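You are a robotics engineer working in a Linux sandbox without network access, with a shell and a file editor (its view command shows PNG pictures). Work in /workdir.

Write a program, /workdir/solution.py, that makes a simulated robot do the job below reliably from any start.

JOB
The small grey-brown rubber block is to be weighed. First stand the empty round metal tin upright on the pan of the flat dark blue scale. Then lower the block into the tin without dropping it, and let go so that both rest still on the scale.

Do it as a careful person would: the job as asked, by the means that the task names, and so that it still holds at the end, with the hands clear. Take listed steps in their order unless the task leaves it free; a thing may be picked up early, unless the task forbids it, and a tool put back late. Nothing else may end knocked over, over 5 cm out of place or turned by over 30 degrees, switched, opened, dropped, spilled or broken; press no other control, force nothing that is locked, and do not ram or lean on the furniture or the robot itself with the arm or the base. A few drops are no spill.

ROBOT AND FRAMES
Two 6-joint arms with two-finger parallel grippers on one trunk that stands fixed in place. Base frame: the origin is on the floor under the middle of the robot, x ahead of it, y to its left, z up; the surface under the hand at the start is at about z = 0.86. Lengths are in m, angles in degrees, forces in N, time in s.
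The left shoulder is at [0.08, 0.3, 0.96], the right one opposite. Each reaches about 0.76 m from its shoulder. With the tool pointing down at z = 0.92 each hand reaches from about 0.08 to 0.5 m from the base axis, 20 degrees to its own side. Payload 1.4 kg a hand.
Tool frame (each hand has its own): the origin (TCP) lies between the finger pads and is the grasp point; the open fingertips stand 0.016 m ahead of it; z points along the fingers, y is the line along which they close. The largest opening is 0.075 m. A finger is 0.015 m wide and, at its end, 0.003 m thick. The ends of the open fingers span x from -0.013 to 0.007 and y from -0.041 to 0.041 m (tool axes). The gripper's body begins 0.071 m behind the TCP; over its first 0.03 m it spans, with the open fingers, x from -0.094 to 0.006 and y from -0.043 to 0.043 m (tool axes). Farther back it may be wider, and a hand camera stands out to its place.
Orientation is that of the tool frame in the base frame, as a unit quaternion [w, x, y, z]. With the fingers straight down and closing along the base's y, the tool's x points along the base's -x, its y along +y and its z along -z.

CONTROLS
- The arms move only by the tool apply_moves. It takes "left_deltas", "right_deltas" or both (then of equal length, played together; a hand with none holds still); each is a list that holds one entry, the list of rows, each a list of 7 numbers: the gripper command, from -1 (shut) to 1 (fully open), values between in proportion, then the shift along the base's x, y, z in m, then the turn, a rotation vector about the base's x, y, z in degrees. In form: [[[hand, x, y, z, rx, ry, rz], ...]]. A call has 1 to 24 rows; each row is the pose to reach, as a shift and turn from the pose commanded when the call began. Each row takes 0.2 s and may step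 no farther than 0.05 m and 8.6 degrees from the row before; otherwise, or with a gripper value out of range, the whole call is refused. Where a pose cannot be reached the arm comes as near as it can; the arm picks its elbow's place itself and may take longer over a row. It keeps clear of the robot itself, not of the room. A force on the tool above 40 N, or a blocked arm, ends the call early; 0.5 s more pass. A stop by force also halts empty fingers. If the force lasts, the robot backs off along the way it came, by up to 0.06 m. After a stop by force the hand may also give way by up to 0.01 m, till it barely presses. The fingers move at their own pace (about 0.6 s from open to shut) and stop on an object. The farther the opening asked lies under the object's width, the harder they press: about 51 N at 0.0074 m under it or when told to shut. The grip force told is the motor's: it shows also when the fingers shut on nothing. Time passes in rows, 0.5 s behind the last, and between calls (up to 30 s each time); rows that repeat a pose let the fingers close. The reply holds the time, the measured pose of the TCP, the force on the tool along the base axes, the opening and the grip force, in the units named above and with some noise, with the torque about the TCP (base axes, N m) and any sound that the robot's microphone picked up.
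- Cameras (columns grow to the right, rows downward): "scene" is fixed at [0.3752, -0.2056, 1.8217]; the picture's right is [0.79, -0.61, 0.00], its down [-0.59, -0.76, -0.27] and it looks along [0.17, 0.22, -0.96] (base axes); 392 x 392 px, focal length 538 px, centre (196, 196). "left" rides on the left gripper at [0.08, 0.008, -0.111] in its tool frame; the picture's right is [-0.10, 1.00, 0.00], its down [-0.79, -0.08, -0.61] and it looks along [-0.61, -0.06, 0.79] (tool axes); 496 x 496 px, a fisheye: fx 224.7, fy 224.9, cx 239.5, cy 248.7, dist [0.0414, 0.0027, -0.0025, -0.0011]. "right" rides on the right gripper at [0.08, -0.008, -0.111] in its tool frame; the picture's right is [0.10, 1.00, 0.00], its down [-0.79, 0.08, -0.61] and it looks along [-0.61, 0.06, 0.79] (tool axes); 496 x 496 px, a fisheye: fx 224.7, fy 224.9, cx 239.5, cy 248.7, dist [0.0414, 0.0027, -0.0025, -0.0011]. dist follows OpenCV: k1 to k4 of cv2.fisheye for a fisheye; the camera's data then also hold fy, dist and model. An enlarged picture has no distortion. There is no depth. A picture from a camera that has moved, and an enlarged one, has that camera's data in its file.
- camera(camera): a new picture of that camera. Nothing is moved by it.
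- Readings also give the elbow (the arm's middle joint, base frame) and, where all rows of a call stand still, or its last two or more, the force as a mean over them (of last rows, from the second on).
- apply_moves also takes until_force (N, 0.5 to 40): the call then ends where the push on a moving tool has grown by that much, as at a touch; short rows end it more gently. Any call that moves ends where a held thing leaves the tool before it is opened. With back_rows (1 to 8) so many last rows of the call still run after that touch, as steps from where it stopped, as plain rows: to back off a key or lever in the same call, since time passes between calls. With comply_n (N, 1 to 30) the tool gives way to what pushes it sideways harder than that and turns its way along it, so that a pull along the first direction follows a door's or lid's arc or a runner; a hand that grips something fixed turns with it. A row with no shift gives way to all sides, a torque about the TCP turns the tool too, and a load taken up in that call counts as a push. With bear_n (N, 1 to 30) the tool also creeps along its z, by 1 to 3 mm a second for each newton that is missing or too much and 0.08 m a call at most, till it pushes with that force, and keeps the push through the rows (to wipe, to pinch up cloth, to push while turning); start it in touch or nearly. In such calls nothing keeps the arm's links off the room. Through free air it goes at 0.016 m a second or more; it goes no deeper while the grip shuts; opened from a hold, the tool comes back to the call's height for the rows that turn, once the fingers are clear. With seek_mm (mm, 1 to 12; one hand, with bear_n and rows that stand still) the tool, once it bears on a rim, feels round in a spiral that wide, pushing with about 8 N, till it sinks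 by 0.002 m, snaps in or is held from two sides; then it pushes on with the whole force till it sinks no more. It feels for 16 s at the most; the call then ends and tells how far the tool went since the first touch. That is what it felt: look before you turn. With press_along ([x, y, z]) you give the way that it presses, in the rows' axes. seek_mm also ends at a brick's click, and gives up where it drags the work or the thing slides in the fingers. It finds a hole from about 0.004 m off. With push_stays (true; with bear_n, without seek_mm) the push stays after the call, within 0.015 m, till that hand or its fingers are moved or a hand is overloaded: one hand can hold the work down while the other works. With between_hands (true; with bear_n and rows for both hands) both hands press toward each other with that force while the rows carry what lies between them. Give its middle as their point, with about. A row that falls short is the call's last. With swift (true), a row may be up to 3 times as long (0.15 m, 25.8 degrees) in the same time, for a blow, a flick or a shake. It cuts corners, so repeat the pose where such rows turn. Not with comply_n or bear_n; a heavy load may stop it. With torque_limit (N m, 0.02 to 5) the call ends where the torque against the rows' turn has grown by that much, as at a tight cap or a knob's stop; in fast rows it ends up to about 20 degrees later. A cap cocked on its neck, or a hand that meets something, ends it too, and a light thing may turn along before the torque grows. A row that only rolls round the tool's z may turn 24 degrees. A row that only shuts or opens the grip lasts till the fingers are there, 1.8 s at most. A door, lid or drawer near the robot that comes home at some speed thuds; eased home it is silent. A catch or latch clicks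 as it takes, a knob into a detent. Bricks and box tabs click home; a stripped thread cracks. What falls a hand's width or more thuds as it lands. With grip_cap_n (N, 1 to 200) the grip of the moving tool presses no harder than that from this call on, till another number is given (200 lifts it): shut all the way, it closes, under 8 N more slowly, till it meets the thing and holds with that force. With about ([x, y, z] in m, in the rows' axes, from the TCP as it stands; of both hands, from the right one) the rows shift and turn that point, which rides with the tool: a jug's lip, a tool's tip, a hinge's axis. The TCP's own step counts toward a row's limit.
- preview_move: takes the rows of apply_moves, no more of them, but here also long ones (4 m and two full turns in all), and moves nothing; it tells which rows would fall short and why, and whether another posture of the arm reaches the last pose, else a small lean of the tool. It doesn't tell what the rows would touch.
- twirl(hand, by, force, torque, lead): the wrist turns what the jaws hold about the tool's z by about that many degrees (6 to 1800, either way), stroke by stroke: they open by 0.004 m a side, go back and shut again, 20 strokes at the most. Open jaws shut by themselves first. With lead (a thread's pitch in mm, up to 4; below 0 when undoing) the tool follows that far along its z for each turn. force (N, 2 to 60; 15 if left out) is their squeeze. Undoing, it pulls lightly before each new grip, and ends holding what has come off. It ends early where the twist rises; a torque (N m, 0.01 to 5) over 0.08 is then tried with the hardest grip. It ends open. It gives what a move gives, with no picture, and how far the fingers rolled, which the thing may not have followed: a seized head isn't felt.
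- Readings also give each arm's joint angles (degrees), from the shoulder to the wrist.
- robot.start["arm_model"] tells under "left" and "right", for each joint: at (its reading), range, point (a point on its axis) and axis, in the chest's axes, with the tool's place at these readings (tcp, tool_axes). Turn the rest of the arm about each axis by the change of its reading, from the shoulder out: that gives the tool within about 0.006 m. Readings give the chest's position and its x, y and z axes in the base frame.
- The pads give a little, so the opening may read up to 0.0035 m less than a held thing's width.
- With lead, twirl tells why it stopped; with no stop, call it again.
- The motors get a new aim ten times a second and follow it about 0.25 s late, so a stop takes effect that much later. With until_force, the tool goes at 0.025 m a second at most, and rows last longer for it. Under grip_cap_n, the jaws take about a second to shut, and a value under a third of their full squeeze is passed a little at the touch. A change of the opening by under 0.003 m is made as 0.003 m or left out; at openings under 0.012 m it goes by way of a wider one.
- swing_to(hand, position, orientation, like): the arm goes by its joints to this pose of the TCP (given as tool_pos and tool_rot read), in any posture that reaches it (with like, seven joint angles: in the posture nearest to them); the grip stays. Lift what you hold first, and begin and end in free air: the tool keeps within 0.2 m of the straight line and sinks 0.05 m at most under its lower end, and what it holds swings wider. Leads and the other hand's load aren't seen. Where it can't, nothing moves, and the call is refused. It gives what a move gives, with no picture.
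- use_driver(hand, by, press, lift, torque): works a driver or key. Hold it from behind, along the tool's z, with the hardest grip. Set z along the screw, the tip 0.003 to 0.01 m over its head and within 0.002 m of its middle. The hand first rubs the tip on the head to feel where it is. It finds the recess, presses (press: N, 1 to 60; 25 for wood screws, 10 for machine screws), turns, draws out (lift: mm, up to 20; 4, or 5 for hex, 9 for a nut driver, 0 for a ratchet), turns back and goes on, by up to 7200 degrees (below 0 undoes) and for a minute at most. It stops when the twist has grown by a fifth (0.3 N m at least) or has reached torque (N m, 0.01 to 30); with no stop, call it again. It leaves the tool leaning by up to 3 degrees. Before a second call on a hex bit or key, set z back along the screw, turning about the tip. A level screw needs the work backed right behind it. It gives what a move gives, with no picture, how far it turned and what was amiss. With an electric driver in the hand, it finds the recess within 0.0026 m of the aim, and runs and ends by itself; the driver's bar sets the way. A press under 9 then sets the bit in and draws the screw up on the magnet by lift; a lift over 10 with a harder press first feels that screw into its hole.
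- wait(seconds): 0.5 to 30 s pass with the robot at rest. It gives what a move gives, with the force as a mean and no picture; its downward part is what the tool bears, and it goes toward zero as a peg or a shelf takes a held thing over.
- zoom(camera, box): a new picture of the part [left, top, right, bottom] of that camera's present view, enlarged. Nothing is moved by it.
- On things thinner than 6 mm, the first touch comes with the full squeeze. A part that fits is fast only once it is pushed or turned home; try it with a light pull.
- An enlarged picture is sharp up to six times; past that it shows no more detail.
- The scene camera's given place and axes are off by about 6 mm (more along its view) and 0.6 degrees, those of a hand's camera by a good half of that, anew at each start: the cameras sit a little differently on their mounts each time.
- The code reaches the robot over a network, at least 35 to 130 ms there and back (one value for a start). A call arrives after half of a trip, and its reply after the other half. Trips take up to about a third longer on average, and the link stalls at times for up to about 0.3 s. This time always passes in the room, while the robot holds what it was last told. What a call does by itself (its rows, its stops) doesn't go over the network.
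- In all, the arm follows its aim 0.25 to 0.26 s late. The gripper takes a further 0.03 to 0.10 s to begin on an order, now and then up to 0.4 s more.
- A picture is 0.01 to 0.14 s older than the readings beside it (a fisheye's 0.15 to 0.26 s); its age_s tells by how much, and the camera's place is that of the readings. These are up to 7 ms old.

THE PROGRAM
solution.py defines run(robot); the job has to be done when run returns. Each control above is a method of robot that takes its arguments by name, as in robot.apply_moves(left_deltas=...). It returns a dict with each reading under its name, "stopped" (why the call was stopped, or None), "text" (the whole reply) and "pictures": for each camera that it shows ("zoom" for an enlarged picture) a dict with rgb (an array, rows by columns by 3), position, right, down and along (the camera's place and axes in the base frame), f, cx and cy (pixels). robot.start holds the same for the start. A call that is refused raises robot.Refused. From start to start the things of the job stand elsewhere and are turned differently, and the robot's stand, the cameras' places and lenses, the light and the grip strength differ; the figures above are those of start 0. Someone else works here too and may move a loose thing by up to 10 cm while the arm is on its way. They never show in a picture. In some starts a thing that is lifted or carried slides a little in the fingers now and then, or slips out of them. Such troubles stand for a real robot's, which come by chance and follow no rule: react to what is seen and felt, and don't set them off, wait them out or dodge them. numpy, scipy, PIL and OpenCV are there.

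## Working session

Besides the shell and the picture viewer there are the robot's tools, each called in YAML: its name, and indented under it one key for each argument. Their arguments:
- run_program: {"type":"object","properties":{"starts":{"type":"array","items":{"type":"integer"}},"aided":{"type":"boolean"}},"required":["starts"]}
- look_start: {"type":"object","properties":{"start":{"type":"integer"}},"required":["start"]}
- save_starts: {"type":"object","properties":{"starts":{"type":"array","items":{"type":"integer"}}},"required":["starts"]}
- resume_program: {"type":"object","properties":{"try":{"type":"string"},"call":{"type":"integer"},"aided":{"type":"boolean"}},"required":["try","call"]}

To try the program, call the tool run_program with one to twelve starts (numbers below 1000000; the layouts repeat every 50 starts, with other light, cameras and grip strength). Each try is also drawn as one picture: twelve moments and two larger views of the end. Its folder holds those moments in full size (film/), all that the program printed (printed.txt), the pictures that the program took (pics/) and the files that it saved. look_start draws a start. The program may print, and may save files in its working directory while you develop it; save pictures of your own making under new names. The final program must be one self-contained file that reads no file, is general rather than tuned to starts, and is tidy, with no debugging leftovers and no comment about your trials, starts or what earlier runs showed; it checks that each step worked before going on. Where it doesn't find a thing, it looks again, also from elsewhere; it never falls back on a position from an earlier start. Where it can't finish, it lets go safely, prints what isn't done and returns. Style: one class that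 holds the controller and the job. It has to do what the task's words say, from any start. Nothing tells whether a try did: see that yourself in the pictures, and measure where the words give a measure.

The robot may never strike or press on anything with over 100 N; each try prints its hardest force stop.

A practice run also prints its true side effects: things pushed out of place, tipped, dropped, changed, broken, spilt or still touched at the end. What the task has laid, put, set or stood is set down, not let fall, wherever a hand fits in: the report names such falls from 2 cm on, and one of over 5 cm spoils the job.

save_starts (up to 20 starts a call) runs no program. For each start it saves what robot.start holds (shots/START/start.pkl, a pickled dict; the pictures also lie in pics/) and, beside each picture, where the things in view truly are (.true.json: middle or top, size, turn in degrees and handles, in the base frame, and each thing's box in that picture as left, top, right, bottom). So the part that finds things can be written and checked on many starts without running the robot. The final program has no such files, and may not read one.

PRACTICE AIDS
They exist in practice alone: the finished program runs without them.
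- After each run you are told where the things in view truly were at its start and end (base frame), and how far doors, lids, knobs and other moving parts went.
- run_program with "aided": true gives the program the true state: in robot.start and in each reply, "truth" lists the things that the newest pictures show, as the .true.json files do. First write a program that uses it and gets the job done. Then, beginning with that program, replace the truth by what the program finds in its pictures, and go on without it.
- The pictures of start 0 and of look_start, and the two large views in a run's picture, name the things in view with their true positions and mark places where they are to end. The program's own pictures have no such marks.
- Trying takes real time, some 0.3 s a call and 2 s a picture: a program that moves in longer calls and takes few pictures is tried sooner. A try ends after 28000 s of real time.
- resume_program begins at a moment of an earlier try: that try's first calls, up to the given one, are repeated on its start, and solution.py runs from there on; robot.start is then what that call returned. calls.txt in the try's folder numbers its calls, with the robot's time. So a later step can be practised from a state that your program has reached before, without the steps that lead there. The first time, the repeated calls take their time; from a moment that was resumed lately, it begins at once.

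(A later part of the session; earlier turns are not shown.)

View /workdir/v.png

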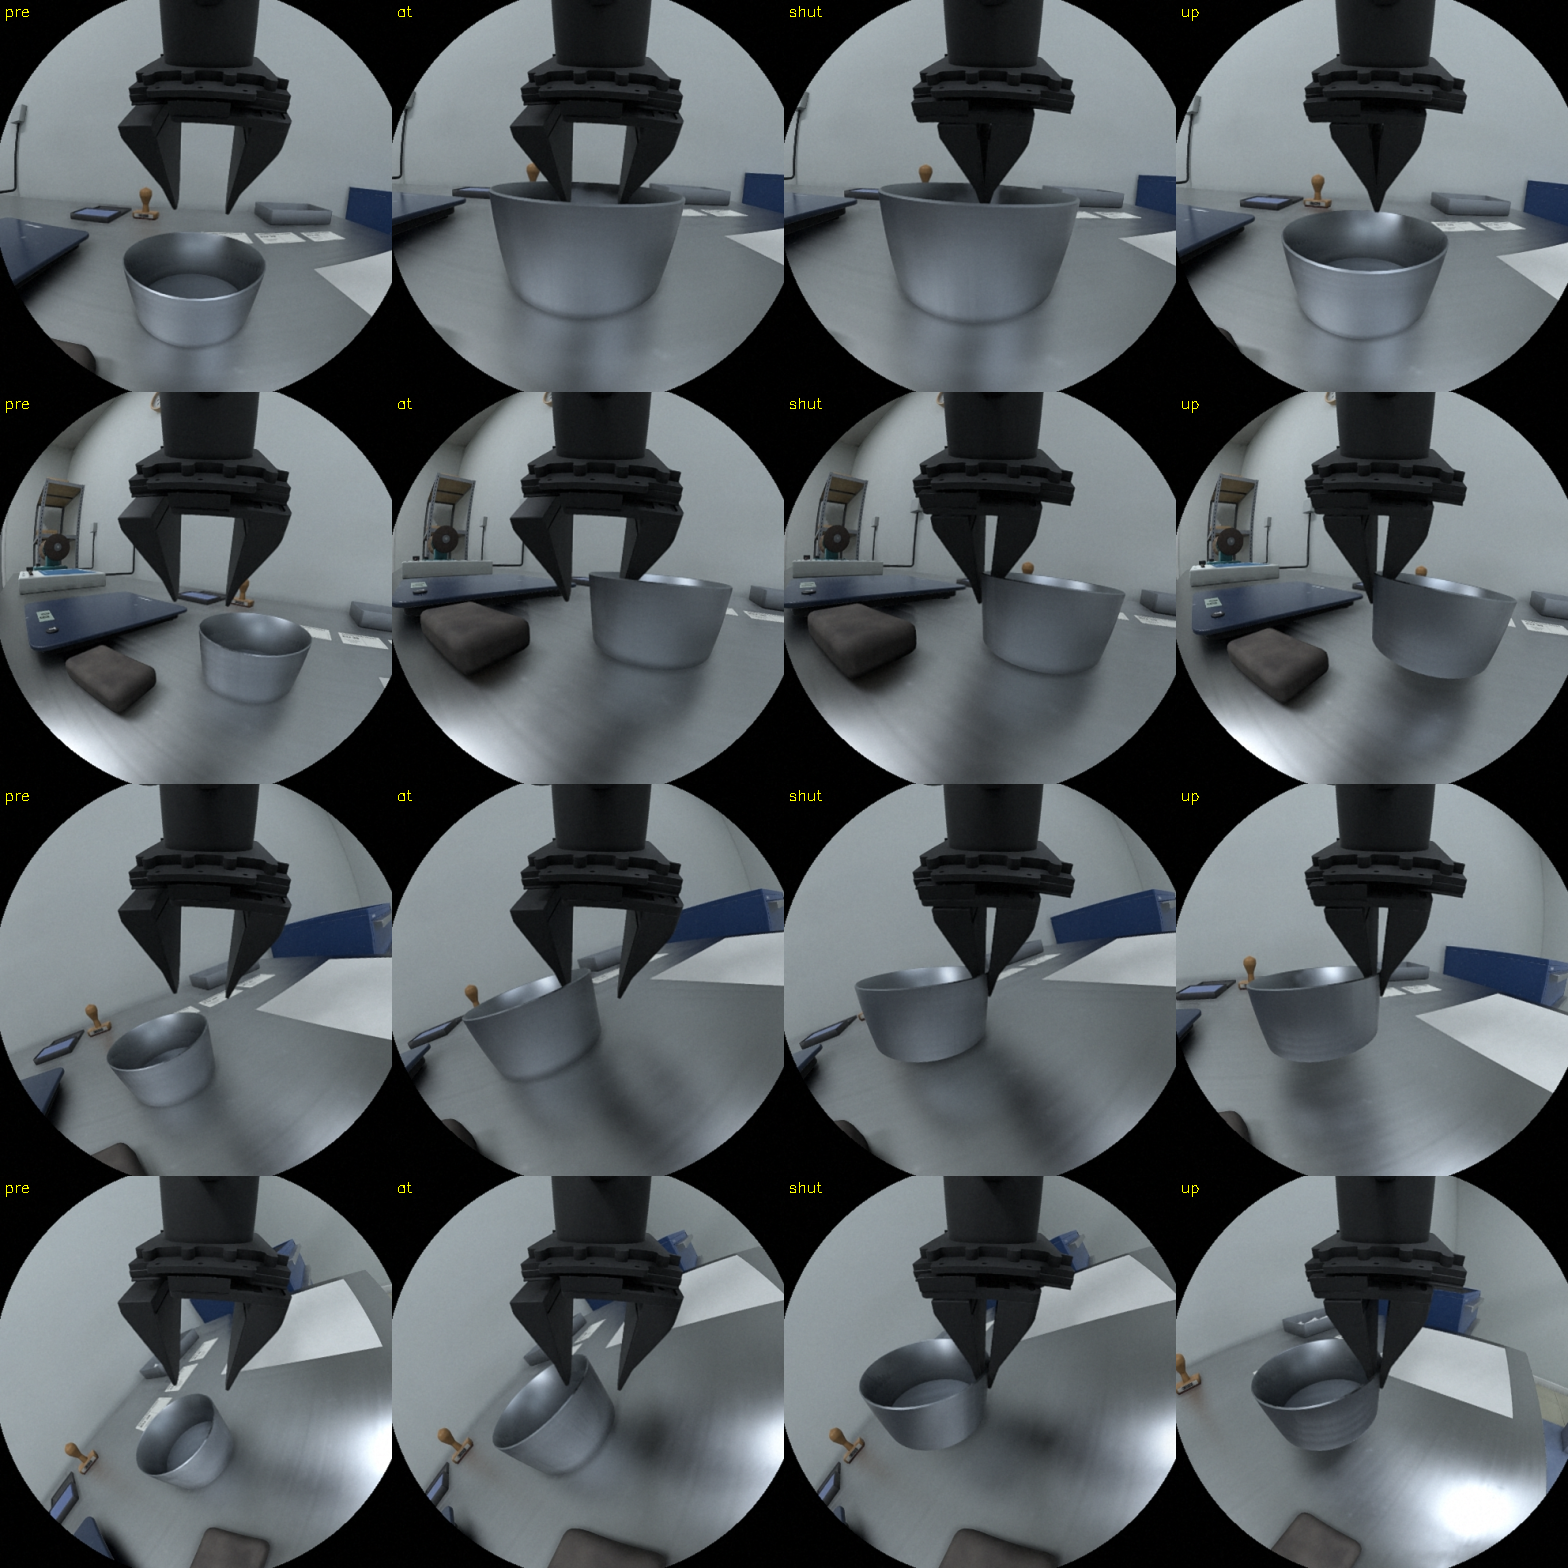

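```bash
cd /workdir && ls -la . src dev runs && cat src/a_geom.py src/b_vision.py
```

```text
.:
total 13420
drwxr-xr-x  8 agent agent    4096 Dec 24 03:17 .
drwxr-xr-x 22 root  root     4096 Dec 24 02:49 ..
drwxr-xr-x  2 agent agent    4096 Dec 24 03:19 dev
-rw-r--r--  1 agent agent 2773340 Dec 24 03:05 m0.png
-rw-r--r--  1 agent agent 2906050 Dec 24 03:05 m1.png
-rw-r--r--  1 agent agent 2503083 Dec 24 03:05 m2.png
-rw-r--r--  1 agent agent     568 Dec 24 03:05 mont.py
drwxr-xr-x  2 agent agent    4096 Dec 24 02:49 pics
drwxr-xr-x  7 agent agent    4096 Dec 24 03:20 runs
drwxr-xr-x 37 agent agent    4096 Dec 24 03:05 shots
-rw-r--r--  1 agent agent   28818 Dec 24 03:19 solution.py
drwxr-xr-x  2 agent agent    4096 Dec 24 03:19 src
drwxr-xr-x  3 agent agent    4096 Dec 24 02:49 start0
-rw-r--r--  1 agent agent 2986331 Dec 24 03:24 v.png
-rw-r--r--  1 agent agent 2489366 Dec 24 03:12 v2.png

dev:
total 48
drwxr-xr-x 2 agent agent 4096 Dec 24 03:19 .
drwxr-xr-x 8 agent agent 4096 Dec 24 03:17 ..
-rw-r--r-- 1 agent agent 2285 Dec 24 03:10 base.py
-rw-r--r-- 1 agent agent 2411 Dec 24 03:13 cal.py
-rw-r--r-- 1 agent agent 1465 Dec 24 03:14 col.py
-rw-r--r-- 1 agent agent 1209 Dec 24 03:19 exp1.py
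-rw-r--r-- 1 agent agent 2597 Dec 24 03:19 exp_common.py
-rw-r--r-- 1 agent agent 3076 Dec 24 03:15 fing.py
-rw-r--r-- 1 agent agent 1136 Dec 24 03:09 g1.py
-rw-r--r-- 1 agent agent  526 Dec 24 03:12 sheet.py
-rw-r--r-- 1 agent agent 1033 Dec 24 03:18 t_scene.py
-rw-r--r-- 1 agent agent 1938 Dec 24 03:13 vis0.py

runs:
total 28
drwxr-xr-x 7 agent agent 4096 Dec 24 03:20 .
drwxr-xr-x 8 agent agent 4096 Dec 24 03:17 ..
drwxr-xr-x 4 agent agent 4096 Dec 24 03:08 003_start0
drwxr-xr-x 4 agent agent 4096 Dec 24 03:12 004_start0
drwxr-xr-x 4 agent agent 4096 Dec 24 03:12 004_start3
drwxr-xr-x 4 agent agent 4096 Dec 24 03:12 004_start4
drwxr-xr-x 4 agent agent 4096 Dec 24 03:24 005_start0

src:
total 36
drwxr-xr-x 2 agent agent  4096 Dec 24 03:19 .
drwxr-xr-x 8 agent agent  4096 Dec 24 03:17 ..
-rw-r--r-- 1 agent agent  3759 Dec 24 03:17 a_geom.py
-rw-r--r-- 1 agent agent 12246 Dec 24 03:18 b_vision.py
-rw-r--r-- 1 agent agent  3813 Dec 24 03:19 c_arm.py
-rw-r--r-- 1 agent agent  5194 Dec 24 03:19 e_ctl.py
"""Weigh the rubber block: stand the tin on the scale's pan, then lower the block into it.

Poses are 4 x 4 matrices in the base frame; most helpers also take stacks of them.
A thing's own frame has its origin in the middle of its foot and z upward.
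"""
from types import SimpleNamespace

import cv2
import numpy as np
from scipy.spatial import ConvexHull
from scipy.spatial.transform import Rotation

ARMS = ("left", "right")
BENCH = 0.86
SIZE = {"scale": np.array([0.27, 0.24, 0.022]),
        "tin": np.array([0.11, 0.11, 0.05]),
        "block": np.array([0.078, 0.052, 0.022])}
TIN_RADIUS = SIZE["tin"][0] / 2
TIN_FLOOR = 0.002
PAN_MIDDLE, PAN_SIZE = np.array([0.018, 0.0]), np.array([0.19, 0.216])
DISPLAY_MIDDLE = np.array([-0.1, 0.0])
FULL_OPENING = 0.075


# ---------------------------------------------------------------- geometry

def unit(v):
    return v / np.maximum(np.linalg.norm(v, axis=-1, keepdims=True), 1e-12)


def shift(x=0.0, y=0.0, z=0.0):
    place = np.stack(np.broadcast_arrays(x, y, z), -1)
    pose = np.tile(np.eye(4), place.shape[:-1] + (1, 1))
    pose[..., :3, 3] = place
    return pose


def turn(axis, degrees):
    """A turn about the axis 0, 1 or 2."""
    angle, i, j = np.radians(degrees), (axis + 1) % 3, (axis + 2) % 3
    pose = np.tile(np.eye(4), np.shape(angle) + (1, 1))
    pose[..., i, i] = pose[..., j, j] = np.cos(angle)
    pose[..., j, i], pose[..., i, j] = np.sin(angle), -np.sin(angle)
    return pose


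def nudged(pose, twist):
    """The pose shifted by twist[:3] and turned about its own origin by twist[3:] (radians)."""
    out = pose.copy()
    out[:3, :3] = Rotation.from_rotvec(twist[3:]).as_matrix() @ pose[:3, :3]
    out[:3, 3] += twist[:3]
    return out


def twist_between(start, end):
    spin = Rotation.from_matrix(end[:3, :3] @ start[:3, :3].T).as_rotvec()
    return np.r_[end[:3, 3] - start[:3, 3], spin]


def carried(pose, points):
    return points @ np.swapaxes(pose[..., :3, :3], -1, -2) + pose[..., None, :3, 3]


def yaw_of(pose):
    return np.degrees(np.arctan2(pose[..., 1, 0], pose[..., 0, 0]))


def lean_of(pose):
    return np.degrees(np.arccos(np.clip(pose[2, 2], -1, 1)))


def hand_axes(tilt, lean=0.0):
    """Fingers down, then tilted forward about their closing line, then leant to the left."""
    return turn(0, lean) @ turn(1, 180 - np.asarray(tilt, float))


def rounded_slab(size, corner, layers):
    """Points on a slab with round corners; layers lists (height, inset)."""
    arc = np.radians(np.linspace(0, 90, 13))
    return np.array([[sx * (size[0] / 2 - corner + (corner - inset) * np.cos(a)),
                      sy * (size[1] / 2 - corner + (corner - inset) * np.sin(a)), z]
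                     for sx in (1, -1) for sy in (1, -1) for z, inset in layers for a in arc])


def rounded_box(size, radius):
    arc = np.radians(np.linspace(0, 90, 5))
    low = [(radius * (1 - np.sin(a)), radius * (1 - np.cos(a))) for a in arc]
    return rounded_slab(size, radius, low + [(size[2] - z, inset) for z, inset in low])


SURFACE = {"scale": rounded_slab(SIZE["scale"], 0.018, [(0.018, 0), (0.022, 0)]),
           "tin": rounded_slab(SIZE["tin"], TIN_RADIUS, [(0.0, 0), (0.05, 0)]),
           "block": rounded_box(SIZE["block"], 0.007)}

# A finger's outline as its hand's camera sees it: tool x, distance from the pad's face, tool z.
FINGER = np.array([[-26.6, 0, -15], [-19.9, 0, -4], [-13.7, 0, 4], [-6.6, 0, 12], [6.6, -0.6, 12],
                   [7, 2.2, 12], [4.3, 6.6, 0], [4.3, 8.9, -12], [4.3, 14.1, -24], [4.3, 18.2, -34]]) / 1000
FINGER_ROOT = np.array([[7, 0, -60], [7, 30, -50], [-94, 0, -45], [-94, 30, -45], [-60, 0, -35]]) / 1000


def finger_points(points, opening, side):
    return (points + [0, opening / 2, 0]) * [1, side, 1]


# ---------------------------------------------------------------- pictures

DIRECTIONS = 16


def redness(rgb):
    """Log of red over blue: its differences don't depend on exposure or colour cast."""
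    return np.log((rgb[..., 0] + 12) / (rgb[..., 2] + 12))


def make_view(picture):
    pose = np.eye(4)
    axes = np.transpose([picture["right"], picture["down"], picture["along"]])
    pose[:3, :3], pose[:3, 3] = Rotation.from_matrix(axes).as_matrix(), picture["position"]
    rgb = picture["rgb"].astype(np.float32)
    view = SimpleNamespace(pose=pose, rgb=rgb, edges={},
                           focal=np.array([picture["f"], picture.get("fy", picture["f"])]),
                           centre=np.array([picture["cx"], picture["cy"]]) - 0.5,
                           dist=picture["dist"] if picture.get("model") == "fisheye" else None)
    view.free = np.zeros(rgb.shape[:2], np.uint8)
    view.free[3:-3, 3:-3] = 1
    if view.dist is not None:
        lit = cv2.GaussianBlur(rgb.max(2), (0, 0), 2) > 12
        rows, columns = np.indices(rgb.shape[:2])
        inner = np.hypot(columns - view.centre[0], rows - view.centre[1]) < 0.45 * len(rgb)
        view.free &= cv2.erode((lit | inner).astype(np.uint8), np.ones((13, 13), np.uint8))
    return view


def project(view, points):
    local = (points - view.pose[:3, 3]) @ view.pose[:3, :3]
    if view.dist is None:
        return view.centre + view.focal * local[..., :2] / np.maximum(local[..., 2:], 1e-3)
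    aside = np.maximum(np.hypot(local[..., 0], local[..., 1]), 1e-9)
    angle = np.arctan2(aside, local[..., 2])
    bent = np.minimum(angle, 1.7)
    bent = angle * (1 + sum(k * bent ** (2 * i + 2) for i, k in enumerate(view.dist)))
    return view.centre + view.focal * local[..., :2] * (bent / aside)[..., None]


def sample(image, pixels):
    grid = np.atleast_3d(pixels if pixels.ndim == 3 else pixels[None]).astype(np.float32)
    values = cv2.remap(image, grid[..., 0], grid[..., 1], cv2.INTER_LINEAR)
    return values if pixels.ndim == 3 else values[0]


def cover(view, points, margin=3):
    """A mask of the pixels that the convex body through these points hides."""
    mask = np.zeros_like(view.free)
    border = silhouette(points, view.pose[:3, 3], 60)[0]
    polygon = np.clip(project(view, border), -2000, 2000).round().astype(np.int32)
    cv2.fillPoly(mask, [polygon], 1)
    cv2.polylines(mask, [polygon], True, 1, 2 * margin)
    return mask


def edge_maps(view, kind):
    """For each outward direction, how much each pixel looks like an edge of this kind of thing."""
    if kind not in view.edges:
        level = cv2.GaussianBlur(view.rgb, (0, 0), 7) + 12

        def slopes(mix, blur):
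            smooth = cv2.GaussianBlur(view.rgb, (0, 0), blur)
            return [cv2.Sobel(smooth, cv2.CV_32F, i, 1 - i, scale=0.125) / level @ np.float32(mix) for i in (1, 0)]

        def soft(value, half):
            value = np.maximum(value, 0)
            return value / (value + half)

        (bx, by), (rx, ry) = slopes([0.3, 0.4, 0.3], 0.7), slopes([1, 0, -1], 1.3)
        maps = []
        for angle in np.arange(DIRECTIONS) * 2 * np.pi / DIRECTIONS:
            c, s = float(np.cos(angle)), float(np.sin(angle))
            step, askew = c * bx + s * by, 0.6 * np.abs(c * by - s * bx) + 0.004
            tint = c * rx + s * ry
            tint = np.sign(tint) * np.maximum(np.abs(tint) - 0.5 * np.abs(c * ry - s * rx), 0)
            if kind == "scale":
                maps.append(soft(tint - 0.005, 0.04))
            elif kind == "block":
                by_tint = soft(-tint - 0.002, 0.012) * (0.5 + 0.7 * soft(np.abs(step) - askew, 0.03))
                maps.append(np.maximum(by_tint, soft(step - askew - 0.03, 0.2)))
            elif kind == "tin":
                maps.append(soft(np.abs(step) - askew, 0.025))
            else:
                maps.append(soft(step - askew, 0.08))
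        view.edges[kind] = np.array(maps)
    return view.edges[kind]


def widened(maps, radius):
    kernel = cv2.getStructuringElement(cv2.MORPH_ELLIPSE, (2 * radius + 1,) * 2)
    return np.array([cv2.GaussianBlur(cv2.dilate(m, kernel), (0, 0), 0.7 * radius) for m in maps])


def direction_index(normals):
    angle = np.arctan2(normals[:, 1], normals[:, 0])
    return np.round(angle * DIRECTIONS / (2 * np.pi)).astype(int) % DIRECTIONS


def spaced(line, eye, count):
    """Points and tangents along a line, evenly spaced as seen from the eye."""
    run = np.r_[0, np.cumsum(np.linalg.norm(np.diff(unit(line - eye), axis=0), axis=1))]
    marks = (np.arange(count) + 0.5) / count * run[-1]
    before, after = (np.stack([np.interp(marks + d * run[-1], run, axis) for axis in line.T], 1)
                     for d in (-1e-3, 1e-3))
    return (before + after) / 2, unit(after - before)


def silhouette(points, eye, count):
    """The outline of a convex body, running clockwise in the picture."""
    rays = unit(points - eye)
    hull = ConvexHull(np.vstack([rays, np.zeros(3)]), qhull_options="QJ")
    border = np.setdiff1d(hull.simplices[(hull.simplices == len(rays)).any(1)], len(rays))
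    ahead = unit(rays[border].mean(0))
    right = unit(np.cross(ahead, [0.3, 0.5, 0.1]))
    order = border[np.argsort(np.arctan2(rays[border] @ np.cross(ahead, right), rays[border] @ right))]
    return spaced(points[np.r_[order, order[0]]], eye, count)


def contour(kind, eye):
    """Edge points and tangents of a thing, in its own frame, for an eye in that frame."""
    if kind == "fingers":
        parts = [spaced(finger_points(FINGER, FULL_OPENING, side)[::side], eye, 50) for side in (1, -1)]
        return tuple(np.vstack(part) for part in zip(*parts))
    points, tangents = silhouette(SURFACE[kind], eye, 200 if kind == "scale" else 100)
    if kind == "tin":
        angle = np.linspace(2 * np.pi, 0, 97)
        rim = np.c_[(TIN_RADIUS - 0.0006) * np.c_[np.cos(angle), np.sin(angle)], np.full(97, SIZE["tin"][2])]
        rim_points, rim_tangents = spaced(rim, eye, 120)
        wall = points[:, 2] < SIZE["tin"][2] - 0.004
        points, tangents = np.vstack([rim_points, points[wall][::2]]), np.vstack([rim_tangents, tangents[wall][::2]])
    return points, tangents


def drawn(view, kind, pose, modes):
    """A thing's edge in the picture: pixels, outward normals and their motion under each mode."""
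    points, tangents = contour(kind, carried(np.linalg.inv(pose), view.pose[None, :3, 3])[0])
    points = carried(pose, points)
    pixels = project(view, points)
    along = unit(project(view, points + 1e-4 * tangents @ pose[:3, :3].T) - pixels)
    motion = np.stack([project(view, points + 1e-2 * (m[:3] + np.cross(m[3:], points - pose[:3, 3]))) - pixels
                       for m in modes], -1) / 1e-2
    return pixels, np.c_[along[:, 1], -along[:, 0]], motion


def looked_up(maps, index, pixels):
    """Bilinear values of maps[index[i]] at pixels[i, ...]."""
    _, height, width = maps.shape
    grid = np.clip(pixels, 0, [width - 1, height - 1])
    grid[..., 1] += index[:, None] * height
    return sample(maps.reshape(-1, width), grid)


def refine(view, kind, guess, modes, amounts, free):
    """Pull a thing's edge onto the nearest edges in the picture."""
    maps = edge_maps(view, kind)
    for reach in (6, 5, 4, 3, 2, 2):
        pixels, normals, motion = drawn(view, kind, nudged(guess, amounts @ modes), modes)
        steps = np.arange(-reach, reach + 0.1, 0.5)
        lines = pixels[:, None] + steps[:, None] * normals[:, None]
        strength = looked_up(maps, direction_index(normals), lines)
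        best = steps[(strength * np.exp(-0.5 * (steps / reach) ** 2)).argmax(1)]
        peak = strength ** 4 * (np.abs(steps - best[:, None]) < 1.6)
        offset = peak @ steps / (peak.sum(1) + 1e-12)
        shown = sample(free, pixels) > 0
        found = shown * peak.max(1) ** 0.25
        slope = np.einsum("nd,ndk->nk", normals, motion)
        change = np.zeros(len(modes))
        for _ in range(5):
            weight = 0.5 * found / (1 + ((offset - slope @ change) / (0.35 * reach)) ** 2)
            firmness = slope.T @ (slope * weight[:, None]) + np.eye(len(modes))
            change = np.linalg.solve(firmness, slope.T @ (weight * offset) - amounts)
        amounts = amounts + change
    match = (found * np.exp(-0.5 * (offset - slope @ change) ** 2)).sum() / max(shown.sum(), 0.3 * len(shown))
    return SimpleNamespace(pose=nudged(guess, amounts @ modes), match=match, shown=shown.mean(),
                           surprise=np.linalg.norm(amounts))


def fit(view, kind, guess, modes, hidden=0):
    """Find a thing near a guess. Each mode is a twist by which the guess may well be off."""
    modes = np.asarray(modes, float)
    free = view.free * (1 - hidden)
    pixels, normals, motion = drawn(view, kind, guess, modes)
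    index = direction_index(normals)
    spread = np.median(np.linalg.norm(motion, axis=(1, 2)))
    rng = np.random.default_rng(0)
    trials = np.vstack([np.zeros(len(modes)), 1.4 * rng.standard_normal((3000, len(modes)))])
    for radius in (int(np.clip(spread / 4, 2, 7)), 2, 1):
        maps = np.where(free, widened(edge_maps(view, kind), radius), np.float32(0.2))
        score = looked_up(maps, index, pixels[:, None] + np.swapaxes(motion @ trials.T, 1, 2)).mean(0)
        score -= 0.002 * (trials ** 2).sum(1)
        leaders = trials[np.argsort(-score)[:60]]
        scatter = np.minimum(0.5, 1.2 * radius / np.maximum(np.abs(motion).max(1).mean(0), 1e-6))
        trials = np.repeat(leaders, 40, 0) + scatter * rng.standard_normal((2400, len(modes)))
    starts = [np.zeros(len(modes))]
    for leader in leaders:
        if len(starts) < 5 and all(np.abs(motion @ (leader - s)).mean() > 2 for s in starts):
            starts.append(leader)
    fits = [refine(view, kind, guess, modes, s, free) for s in starts]
    return max(fits, key=lambda f: f.match - 0.003 * f.surprise ** 2)


def loose(shifts, degrees, axes=np.eye(3)):
    """Modes for independent shifts along and turns about three axes."""
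    scales = np.r_[shifts, np.radians(degrees)]
    return (scales[:, None] * np.kron(np.eye(2), axes[:3, :3].T))[scales > 0]


def tint_of(view, pose, half_size, height):
    """The median redness of a level rectangle on a thing."""
    x, y = np.meshgrid(*(np.linspace(-h, h, 15) for h in half_size))
    pixels = project(view, carried(pose, np.c_[x.ravel(), y.ravel(), np.full(x.size, height)]))
    inside = sample(view.free, pixels) > 0
    return np.median(redness(sample(view.rgb, pixels))[inside]) if inside.any() else np.nan


def plan_view(view, height, pitch):
    """The work area at one height, redrawn as seen from straight above."""
    x, y = np.meshgrid(np.arange(0.2, 0.95, pitch), np.arange(-0.55, 0.55, pitch))
    pixels = project(view, np.dstack([x, y, np.full(x.shape, height)]))
    free = cv2.erode(sample(view.free, pixels), np.ones((5, 5), np.uint8))
    return SimpleNamespace(x=x, y=y, free=free, rgb=sample(view.rgb, pixels), edges={})


def candidates(view, kind, count):
    """The likeliest places (x, y, yaw) of a thing on the bench, by the outline of its top."""
    pitch = 0.004 if kind == "scale" else 0.002
    plan = plan_view(view, BENCH + SIZE[kind][2], pitch)
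    maps = widened(edge_maps(plan, kind) * plan.free, 1)
    pad = int(SIZE[kind][0] / pitch)
    maps = np.pad(maps, ((0, 0), (pad, pad), (pad, pad)))
    points, tangents = silhouette(SURFACE[kind], np.array([0, 0, 10.0]), 48)
    yaws = {"scale": np.arange(-90, 90, 3), "tin": [0], "block": np.arange(-90, 90, 7.5)}[kind]
    height, width = plan.x.shape
    scores = np.zeros((len(yaws), height, width), np.float32)
    for score, yaw in zip(scores, yaws):
        offsets = np.round(carried(turn(2, yaw), points) / pitch).astype(int) + pad
        normals = carried(turn(2, yaw + 90), tangents)
        for (i, j, _), k in zip(offsets, direction_index(normals)):
            score += maps[k, j:j + height, i:i + width]
    best, places = scores.max(0), []
    for _ in range(count):
        at = np.unravel_index(best.argmax(), best.shape)
        places.append((plan.x[at], plan.y[at], yaws[scores[:, at[0], at[1]].argmax()]))
        best[np.hypot(plan.x - plan.x[at], plan.y - plan.y[at]) < 0.02] = 0
    return places
```

```bash
cd /workdir && cat src/c_arm.py src/e_ctl.py dev/exp_common.py dev/exp1.py
```

```text
# ---------------------------------------------------------------- arms

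def make_arm(name, model, chest):
    """An arm's link lengths and limits, and the errors of its readings (none known yet)."""
    point, axis = np.array(model["point"]) + chest, np.array(model["axis"])
    wrist = point[6] + axis[6] * ((point[5] - point[6]) @ axis[6])
    upper, fore = point[3] - point[1], point[4] - point[3]
    bend = np.degrees(np.arccos(unit(upper) @ unit(fore)))
    return SimpleNamespace(
        name=name, side=1 if name == "left" else -1, base=point[0, :2], height=point[1, 2],
        shoulder=np.linalg.norm(point[1, :2] - point[0, :2]),
        upper=np.linalg.norm(upper), fore=np.linalg.norm(fore), neck=np.linalg.norm(wrist - point[4]),
        wrist=(wrist - chest - model["tcp"]) @ np.array(model["tool_axes"]).T,
        straight=model["at"][3] - bend, limits=np.array(model["range"]),
        error=np.eye(4), mount=np.zeros(3), command=None, opening=FULL_OPENING)


def bearing(arm, pose):
    return np.degrees(np.arctan2(pose[..., 1, 3] - arm.base[1], pose[..., 0, 3] - arm.base[0]))


def distance(arm, pose):
    return np.linalg.norm(pose[..., :2, 3] - arm.base, axis=-1)


def corrected(arm, pose, inverse=False):
    """The true pose for a read one, or the inverse. The error turns with the arm's first joint."""
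    swing = turn(2, bearing(arm, pose))[..., :3, :3]
    spin = arm.error[:3, :3].T if inverse else arm.error[:3, :3]
    out = pose.copy()
    out[..., :3, :3] = swing @ spin @ np.swapaxes(swing, -1, -2) @ pose[..., :3, :3]
    out[..., :3, 3] += swing @ arm.error[:3, 3] * (-1 if inverse else 1)
    return out


def slack(arm, pose):
    """How far inside its limits the arm is at a true pose, in m (a degree counts as 2 mm)."""
    pose = corrected(arm, pose, inverse=True)
    wrist = carried(pose, arm.wrist[None])[..., 0, :] - np.r_[arm.base, arm.height]
    axes = turn(2, -np.degrees(np.arctan2(wrist[..., 1], wrist[..., 0])))[..., :3, :3] @ pose[..., :3, :3]
    pitch, yaw = np.arctan2(axes[..., 0, 2], axes[..., 2, 2]) % (2 * np.pi), np.arcsin(axes[..., 1, 2])
    roll = np.arctan2(axes[..., 1, 0], axes[..., 1, 1])
    out = np.hypot(wrist[..., 0], wrist[..., 1]) - arm.shoulder - arm.neck * np.sin(pitch)
    up = wrist[..., 2] - arm.neck * np.cos(pitch)
    span = np.hypot(out, up)
    bend = np.arccos(np.clip((span ** 2 - arm.upper ** 2 - arm.fore ** 2) / (2 * arm.upper * arm.fore), -1, 1))
    raised = np.arctan2(out, up) - np.arctan2(arm.fore * np.sin(bend), arm.upper + arm.fore * np.cos(bend))
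    wrist_pitch = np.degrees(pitch - raised - bend) - arm.straight
    spare = np.min([arm.limits[4, 1] - np.abs(wrist_pitch), 75 - np.degrees(np.abs(yaw)),
                    arm.limits[6, 1] - 5 - np.degrees(np.abs(roll))], 0)
    return np.min([arm.upper + arm.fore - span, span - 0.2, 0.002 * spare], 0)


def within_reach(arm, pose, margin=0.004):
    """The pose, drawn in toward the arm's base as far as it takes to reach it."""
    inward = unit(arm.base - pose[:2, 3])
    steps = np.arange(0, 0.15, 0.001)
    poses = shift(steps * inward[0], steps * inward[1]) @ pose
    return poses[np.argmax(np.minimum(slack(arm, poses), margin))]


def arc(arm, start, end, parts):
    """Poses between two, going round the arm's base and never rolling the hand through its back."""
    def polar(pose):
        axes = turn(2, -bearing(arm, pose)) @ pose @ hand_axes(0).T
        return np.r_[bearing(arm, pose), distance(arm, pose), pose[2, 3],
                     Rotation.from_matrix(axes[:3, :3]).as_rotvec()]

    values = polar(start) + np.multiply.outer(parts, polar(end) - polar(start))
    return np.array([shift(*arm.base) @ turn(2, v[0]) @ nudged(shift(v[1], 0, v[2]) @ hand_axes(0), np.r_[0, 0, 0, v[3:]])
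                     for v in values])


class Weighing:
    """The controller and the job."""

    def __init__(self, robot):
        self.robot = robot
        self.reading = robot.start
        chest = np.array(robot.start["chest position"])
        self.arms = [make_arm(name, robot.start["arm_model"][name], chest) for name in ARMS]
        for arm in self.arms:
            arm.command = self.read_pose(arm)
        self.things = {}

    # ------------------------------------------------------------ moving

    def read_pose(self, arm):
        w, x, y, z = self.reading[arm.name + "_tool_rot"]
        pose = shift(*self.reading[arm.name + "_tool_pos"])
        pose[:3, :3] = Rotation.from_quat([x, y, z, w]).as_matrix()
        return pose

    def pose(self, arm):
        return corrected(arm, self.read_pose(arm))

    def send(self, arm, commands, **options):
        """Run through commanded poses, one a row. Returns why the robot stopped early, if it did."""
        grip = 2 * arm.opening / FULL_OPENING - 1
        for first in range(0, len(commands), 20):
            batch = commands[first:first + 20]
            twists = [twist_between(arm.command, pose) for pose in batch]
            rows = [[grip, *t[:3].tolist(), *np.degrees(t[3:]).tolist()] for t in twists]
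            self.reading = self.robot.apply_moves(**{arm.name + "_deltas": [rows]}, **options)
            if self.reading["stopped"]:
                arm.command = self.read_pose(arm)
                return self.reading["stopped"]
            arm.command = batch[-1]
        return None

    def move(self, arm, *goals, pace=0.04, **options):
        """Go through true poses, easing in and out, at no more than pace metres a row."""
        path = [corrected(arm, arm.command)]
        for goal in goals:
            path += [within_reach(arm, pose, 0.001) for pose in arc(arm, path[-1], goal, np.linspace(0, 1, 41)[1:])]
        path = corrected(arm, np.array(path), inverse=True)
        twists = np.array([twist_between(a, b) for a, b in zip(path, path[1:])])
        run = np.r_[0, np.cumsum(np.maximum(np.linalg.norm(twists[:, :3], axis=1) / pace,
                                            np.linalg.norm(twists[:, 3:], axis=1) / np.radians(7.5)) + 1e-9)]
        count = int(run[-1]) + 2
        speeds = np.minimum(1, 0.5 * np.minimum(np.arange(1, count + 1), np.arange(count, 0, -1)))
        marks = np.interp(np.cumsum(speeds) / speeds.sum() * run[-1], run, np.arange(len(run)))
        steps = np.minimum(marks.astype(int), len(twists) - 1)
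        commands = [nudged(path[i], (mark - i) * twists[i]) for i, mark in zip(steps, marks)]
        return self.send(arm, commands + [path[-1]], **options)

    def settle(self, arm, goal, tolerance=0.0015, tries=4):
        """Trim the command until the soft joints have really brought the tool to the goal."""
        for _ in range(tries):
            miss = twist_between(self.pose(arm), goal)
            if np.linalg.norm(miss[:3]) < tolerance:
                break
            self.move(arm, nudged(corrected(arm, arm.command), miss * [1, 1, 1, 0.5, 0.5, 0.5]))

    def grip(self, arm, opening, rows=4, **options):
        arm.opening = opening
        return self.send(arm, [arm.command] * rows, **options)

    # ------------------------------------------------------------ looking

    def hand_view(self, arm, box=None):
        """A picture from a hand's camera, placed where that camera truly is."""
        if box is None:
            picture = self.robot.camera(camera=arm.name)["pictures"][arm.name]
        else:
            picture = self.robot.zoom(camera=arm.name, box=box)["pictures"]["zoom"]
        view = make_view(picture)
        view.pose = self.pose(arm) @ shift(*arm.mount) @ np.linalg.inv(self.read_pose(arm)) @ view.pose
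        return view

    def behind_fingers(self, arm, view):
        opening = self.reading[arm.name + "_grip_width"]
        masks = [cover(view, carried(self.pose(arm), finger_points(part, opening, side)))
                 for side in (1, -1) for part in (FINGER, np.vstack([FINGER[[0, -1]], FINGER_ROOT]))]
        return np.max(masks, 0)

    def fit_mount(self, arm):
        """Find from the open fingers how the camera sits on its mount."""
        view, tool = self.hand_view(arm, [150, 160, 330, 340]), self.pose(arm)
        seen = fit(view, "fingers", tool, loose([0.003, 0.003, 0.005], [0.3] * 3, view.pose))
        if seen.match > 0.5:
            arm.mount = arm.mount + (np.linalg.inv(seen.pose) @ tool)[:3, 3]
        return seen

    def fit_error(self, arm, view, metres, degrees, hidden):
        """Find from the scale's outline how far the arm's readings are off."""
        tool, scale = self.pose(arm), self.things["scale"]
        modes = loose([metres] * 3, [degrees] * 3)
        modes[:, :3] += np.cross(modes[:, 3:], scale[:3, 3] - tool[:3, 3])
        seen = fit(view, "scale", scale, modes, hidden)
        if seen.match > 0.4:
            fix, read = scale @ np.linalg.inv(seen.pose), self.read_pose(arm)
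            view.pose = fix @ view.pose
            arm.error = nudged(np.eye(4), (twist_between(read, fix @ tool).reshape(2, 3) @ turn(2, bearing(arm, read))[:3, :3]).ravel())
        return seen

import pickle
NAME={'scale':'bench scale','tin':'tack tin','block':'crepe rubber block'}
np.set_printoptions(suppress=True,precision=4,linewidth=200)
class X(Weighing):
    def __init__(s,robot):
        super().__init__(robot); s.log=[]; s.truth={}; s.upd(robot.start)
        for k in NAME: s.things[k]=s.tp(k)
    def upd(s,r):
        for t in r.get('truth',[]): s.truth[t['name']]=t
    def tp(s,k):
        t=s.truth[NAME[k]]; return shift(t['centre'][0],t['centre'][1],t['foot_top_z'][0])@turn(2,t['yaw']+(90 if k=='scale' else 0))
    def tell(s,k):
        r=s.robot.camera(camera='scene'); s.upd(r); t=s.truth[NAME[k]]; print('   TRUE',k,t['centre'],t['yaw'],t['tilt'],t['foot_top_z'])
    def rec(s,arm,tag):
        r=s.robot.camera(camera=arm.name); s.upd(r)
        s.log.append(dict(tag=tag,pic=r['pictures'][arm.name],truth=dict(s.truth),read=s.read_pose(arm),pose=s.pose(arm),mount=arm.mount,width=s.reading[arm.name+'_grip_width'],arm=arm.name))
        pickle.dump(s.log,open('log.pkl','wb'))
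        print('  ',tag,'w',s.reading[arm.name+'_grip_width'],'gf',s.reading[arm.name+'_grip_force'],'F',s.reading[arm.name+'_contact_force'],'tcp',s.pose(arm)[:3,3],'lag',(twist_between(arm.command,s.read_pose(arm))*[1e3,1e3,1e3,57,57,57]).round(1),[(k,s.truth[NAME[k]]['centre'],s.truth[NAME[k]]['tilt'],s.truth[NAME[k]]['foot_top_z'][0]) for k in('tin','block')])
    def send(s,arm,c,**o):
        r=super().send(arm,c,**o); s.upd(s.reading)
        if r: print('STOP',r)
        extra=[k for k in s.reading if not any(k.startswith(p) for p in('left','right','chest','time','stopped','text','truth','pictures'))]
        if extra: print('EXTRA',{k:s.reading[k] for k in extra})
        return r
    def settle(s,arm,goal,**k):
        for i in range(k.pop('tries',4)):
            m=twist_between(s.pose(arm),goal); print('      miss',(m*[1e3,1e3,1e3,57,57,57]).round(1))
            if np.linalg.norm(m[:3])<0.0015: break
            super().settle(arm,goal,tries=1)
    def park(s,arm):
        p=s.pose(arm); p[2,3]=max(p[2,3],1.0)
        s.move(arm,within_reach(arm,p),shift(*arm.base)@turn(2,40*arm.side)@shift(0.28,0,1.03)@hand_axes(20))
    def calib(s,arm):
        b=bearing(arm,s.things['scale']); d=distance(arm,s.things['scale'])
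        s.move(arm,shift(*arm.base)@turn(2,b)@shift(min(d-0.08,0.5),0,1.03)@hand_axes(32))
        f=s.fit_mount(arm); print('mount',arm.mount*1000,f.match)
        v=s.hand_view(arm); f=s.fit_error(arm,v,0.01,3,s.behind_fingers(arm,v)); print('error',(twist_between(np.eye(4),arm.error)*[1e3,1e3,1e3,57,57,57]).round(1),f.match,f.shown)
def run(robot):
    s=X(robot); L,R=s.arms
    s.park(L); s.park(R); s.calib(R)
    for tilt,lean,dh,side in((45,0,-20,1),(45,0,20,-1),(40,20,-40,1),(20,35,-70,1)):
        tin=s.tp('tin'); h=bearing(R,tin)+dh
        print('== tilt',tilt,'lean',lean,'tin',tin[:3,3])
        base=shift(*tin[:3,3])@turn(2,h)@shift(0,-side*0.054,0.042)
        G=base@hand_axes(tilt,lean*side); G0=base@hand_axes(tilt)
        print('slack',slack(R,G),slack(R,G0))
        R.opening=0.04
        pre=within_reach(R,shift(0,0,0.03)@G@shift(0,0,-0.035))
        s.move(R,within_reach(R,shift(0,0,0.04)@pre),pre); s.settle(R,pre); s.rec(R,'pre')
        s.move(R,shift(0,0,0.004)@G,pace=0.015); s.settle(R,G); s.rec(R,'at')
        s.grip(R,0); s.rec(R,'shut')
        up=within_reach(R,shift(-0.01,0,0.04)@G0)
        s.move(R,up,pace=0.015); s.rec(R,'up')
        dn=within_reach(R,G0)
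        s.move(R,shift(0,0,0.008)@dn,pace=0.015); s.settle(R,shift(0,0,0.008)@dn); s.rec(R,'near')
        for k in range(4):
            s.send(R,[shift(0,0,-0.004)@R.command]*3); s.rec(R,'down')
        s.grip(R,0.03); s.rec(R,'open')
        s.move(R,within_reach(R,shift(0,0,0.03)@s.pose(R)@shift(0,0,-0.035)),pace=0.02); s.rec(R,'off')
```

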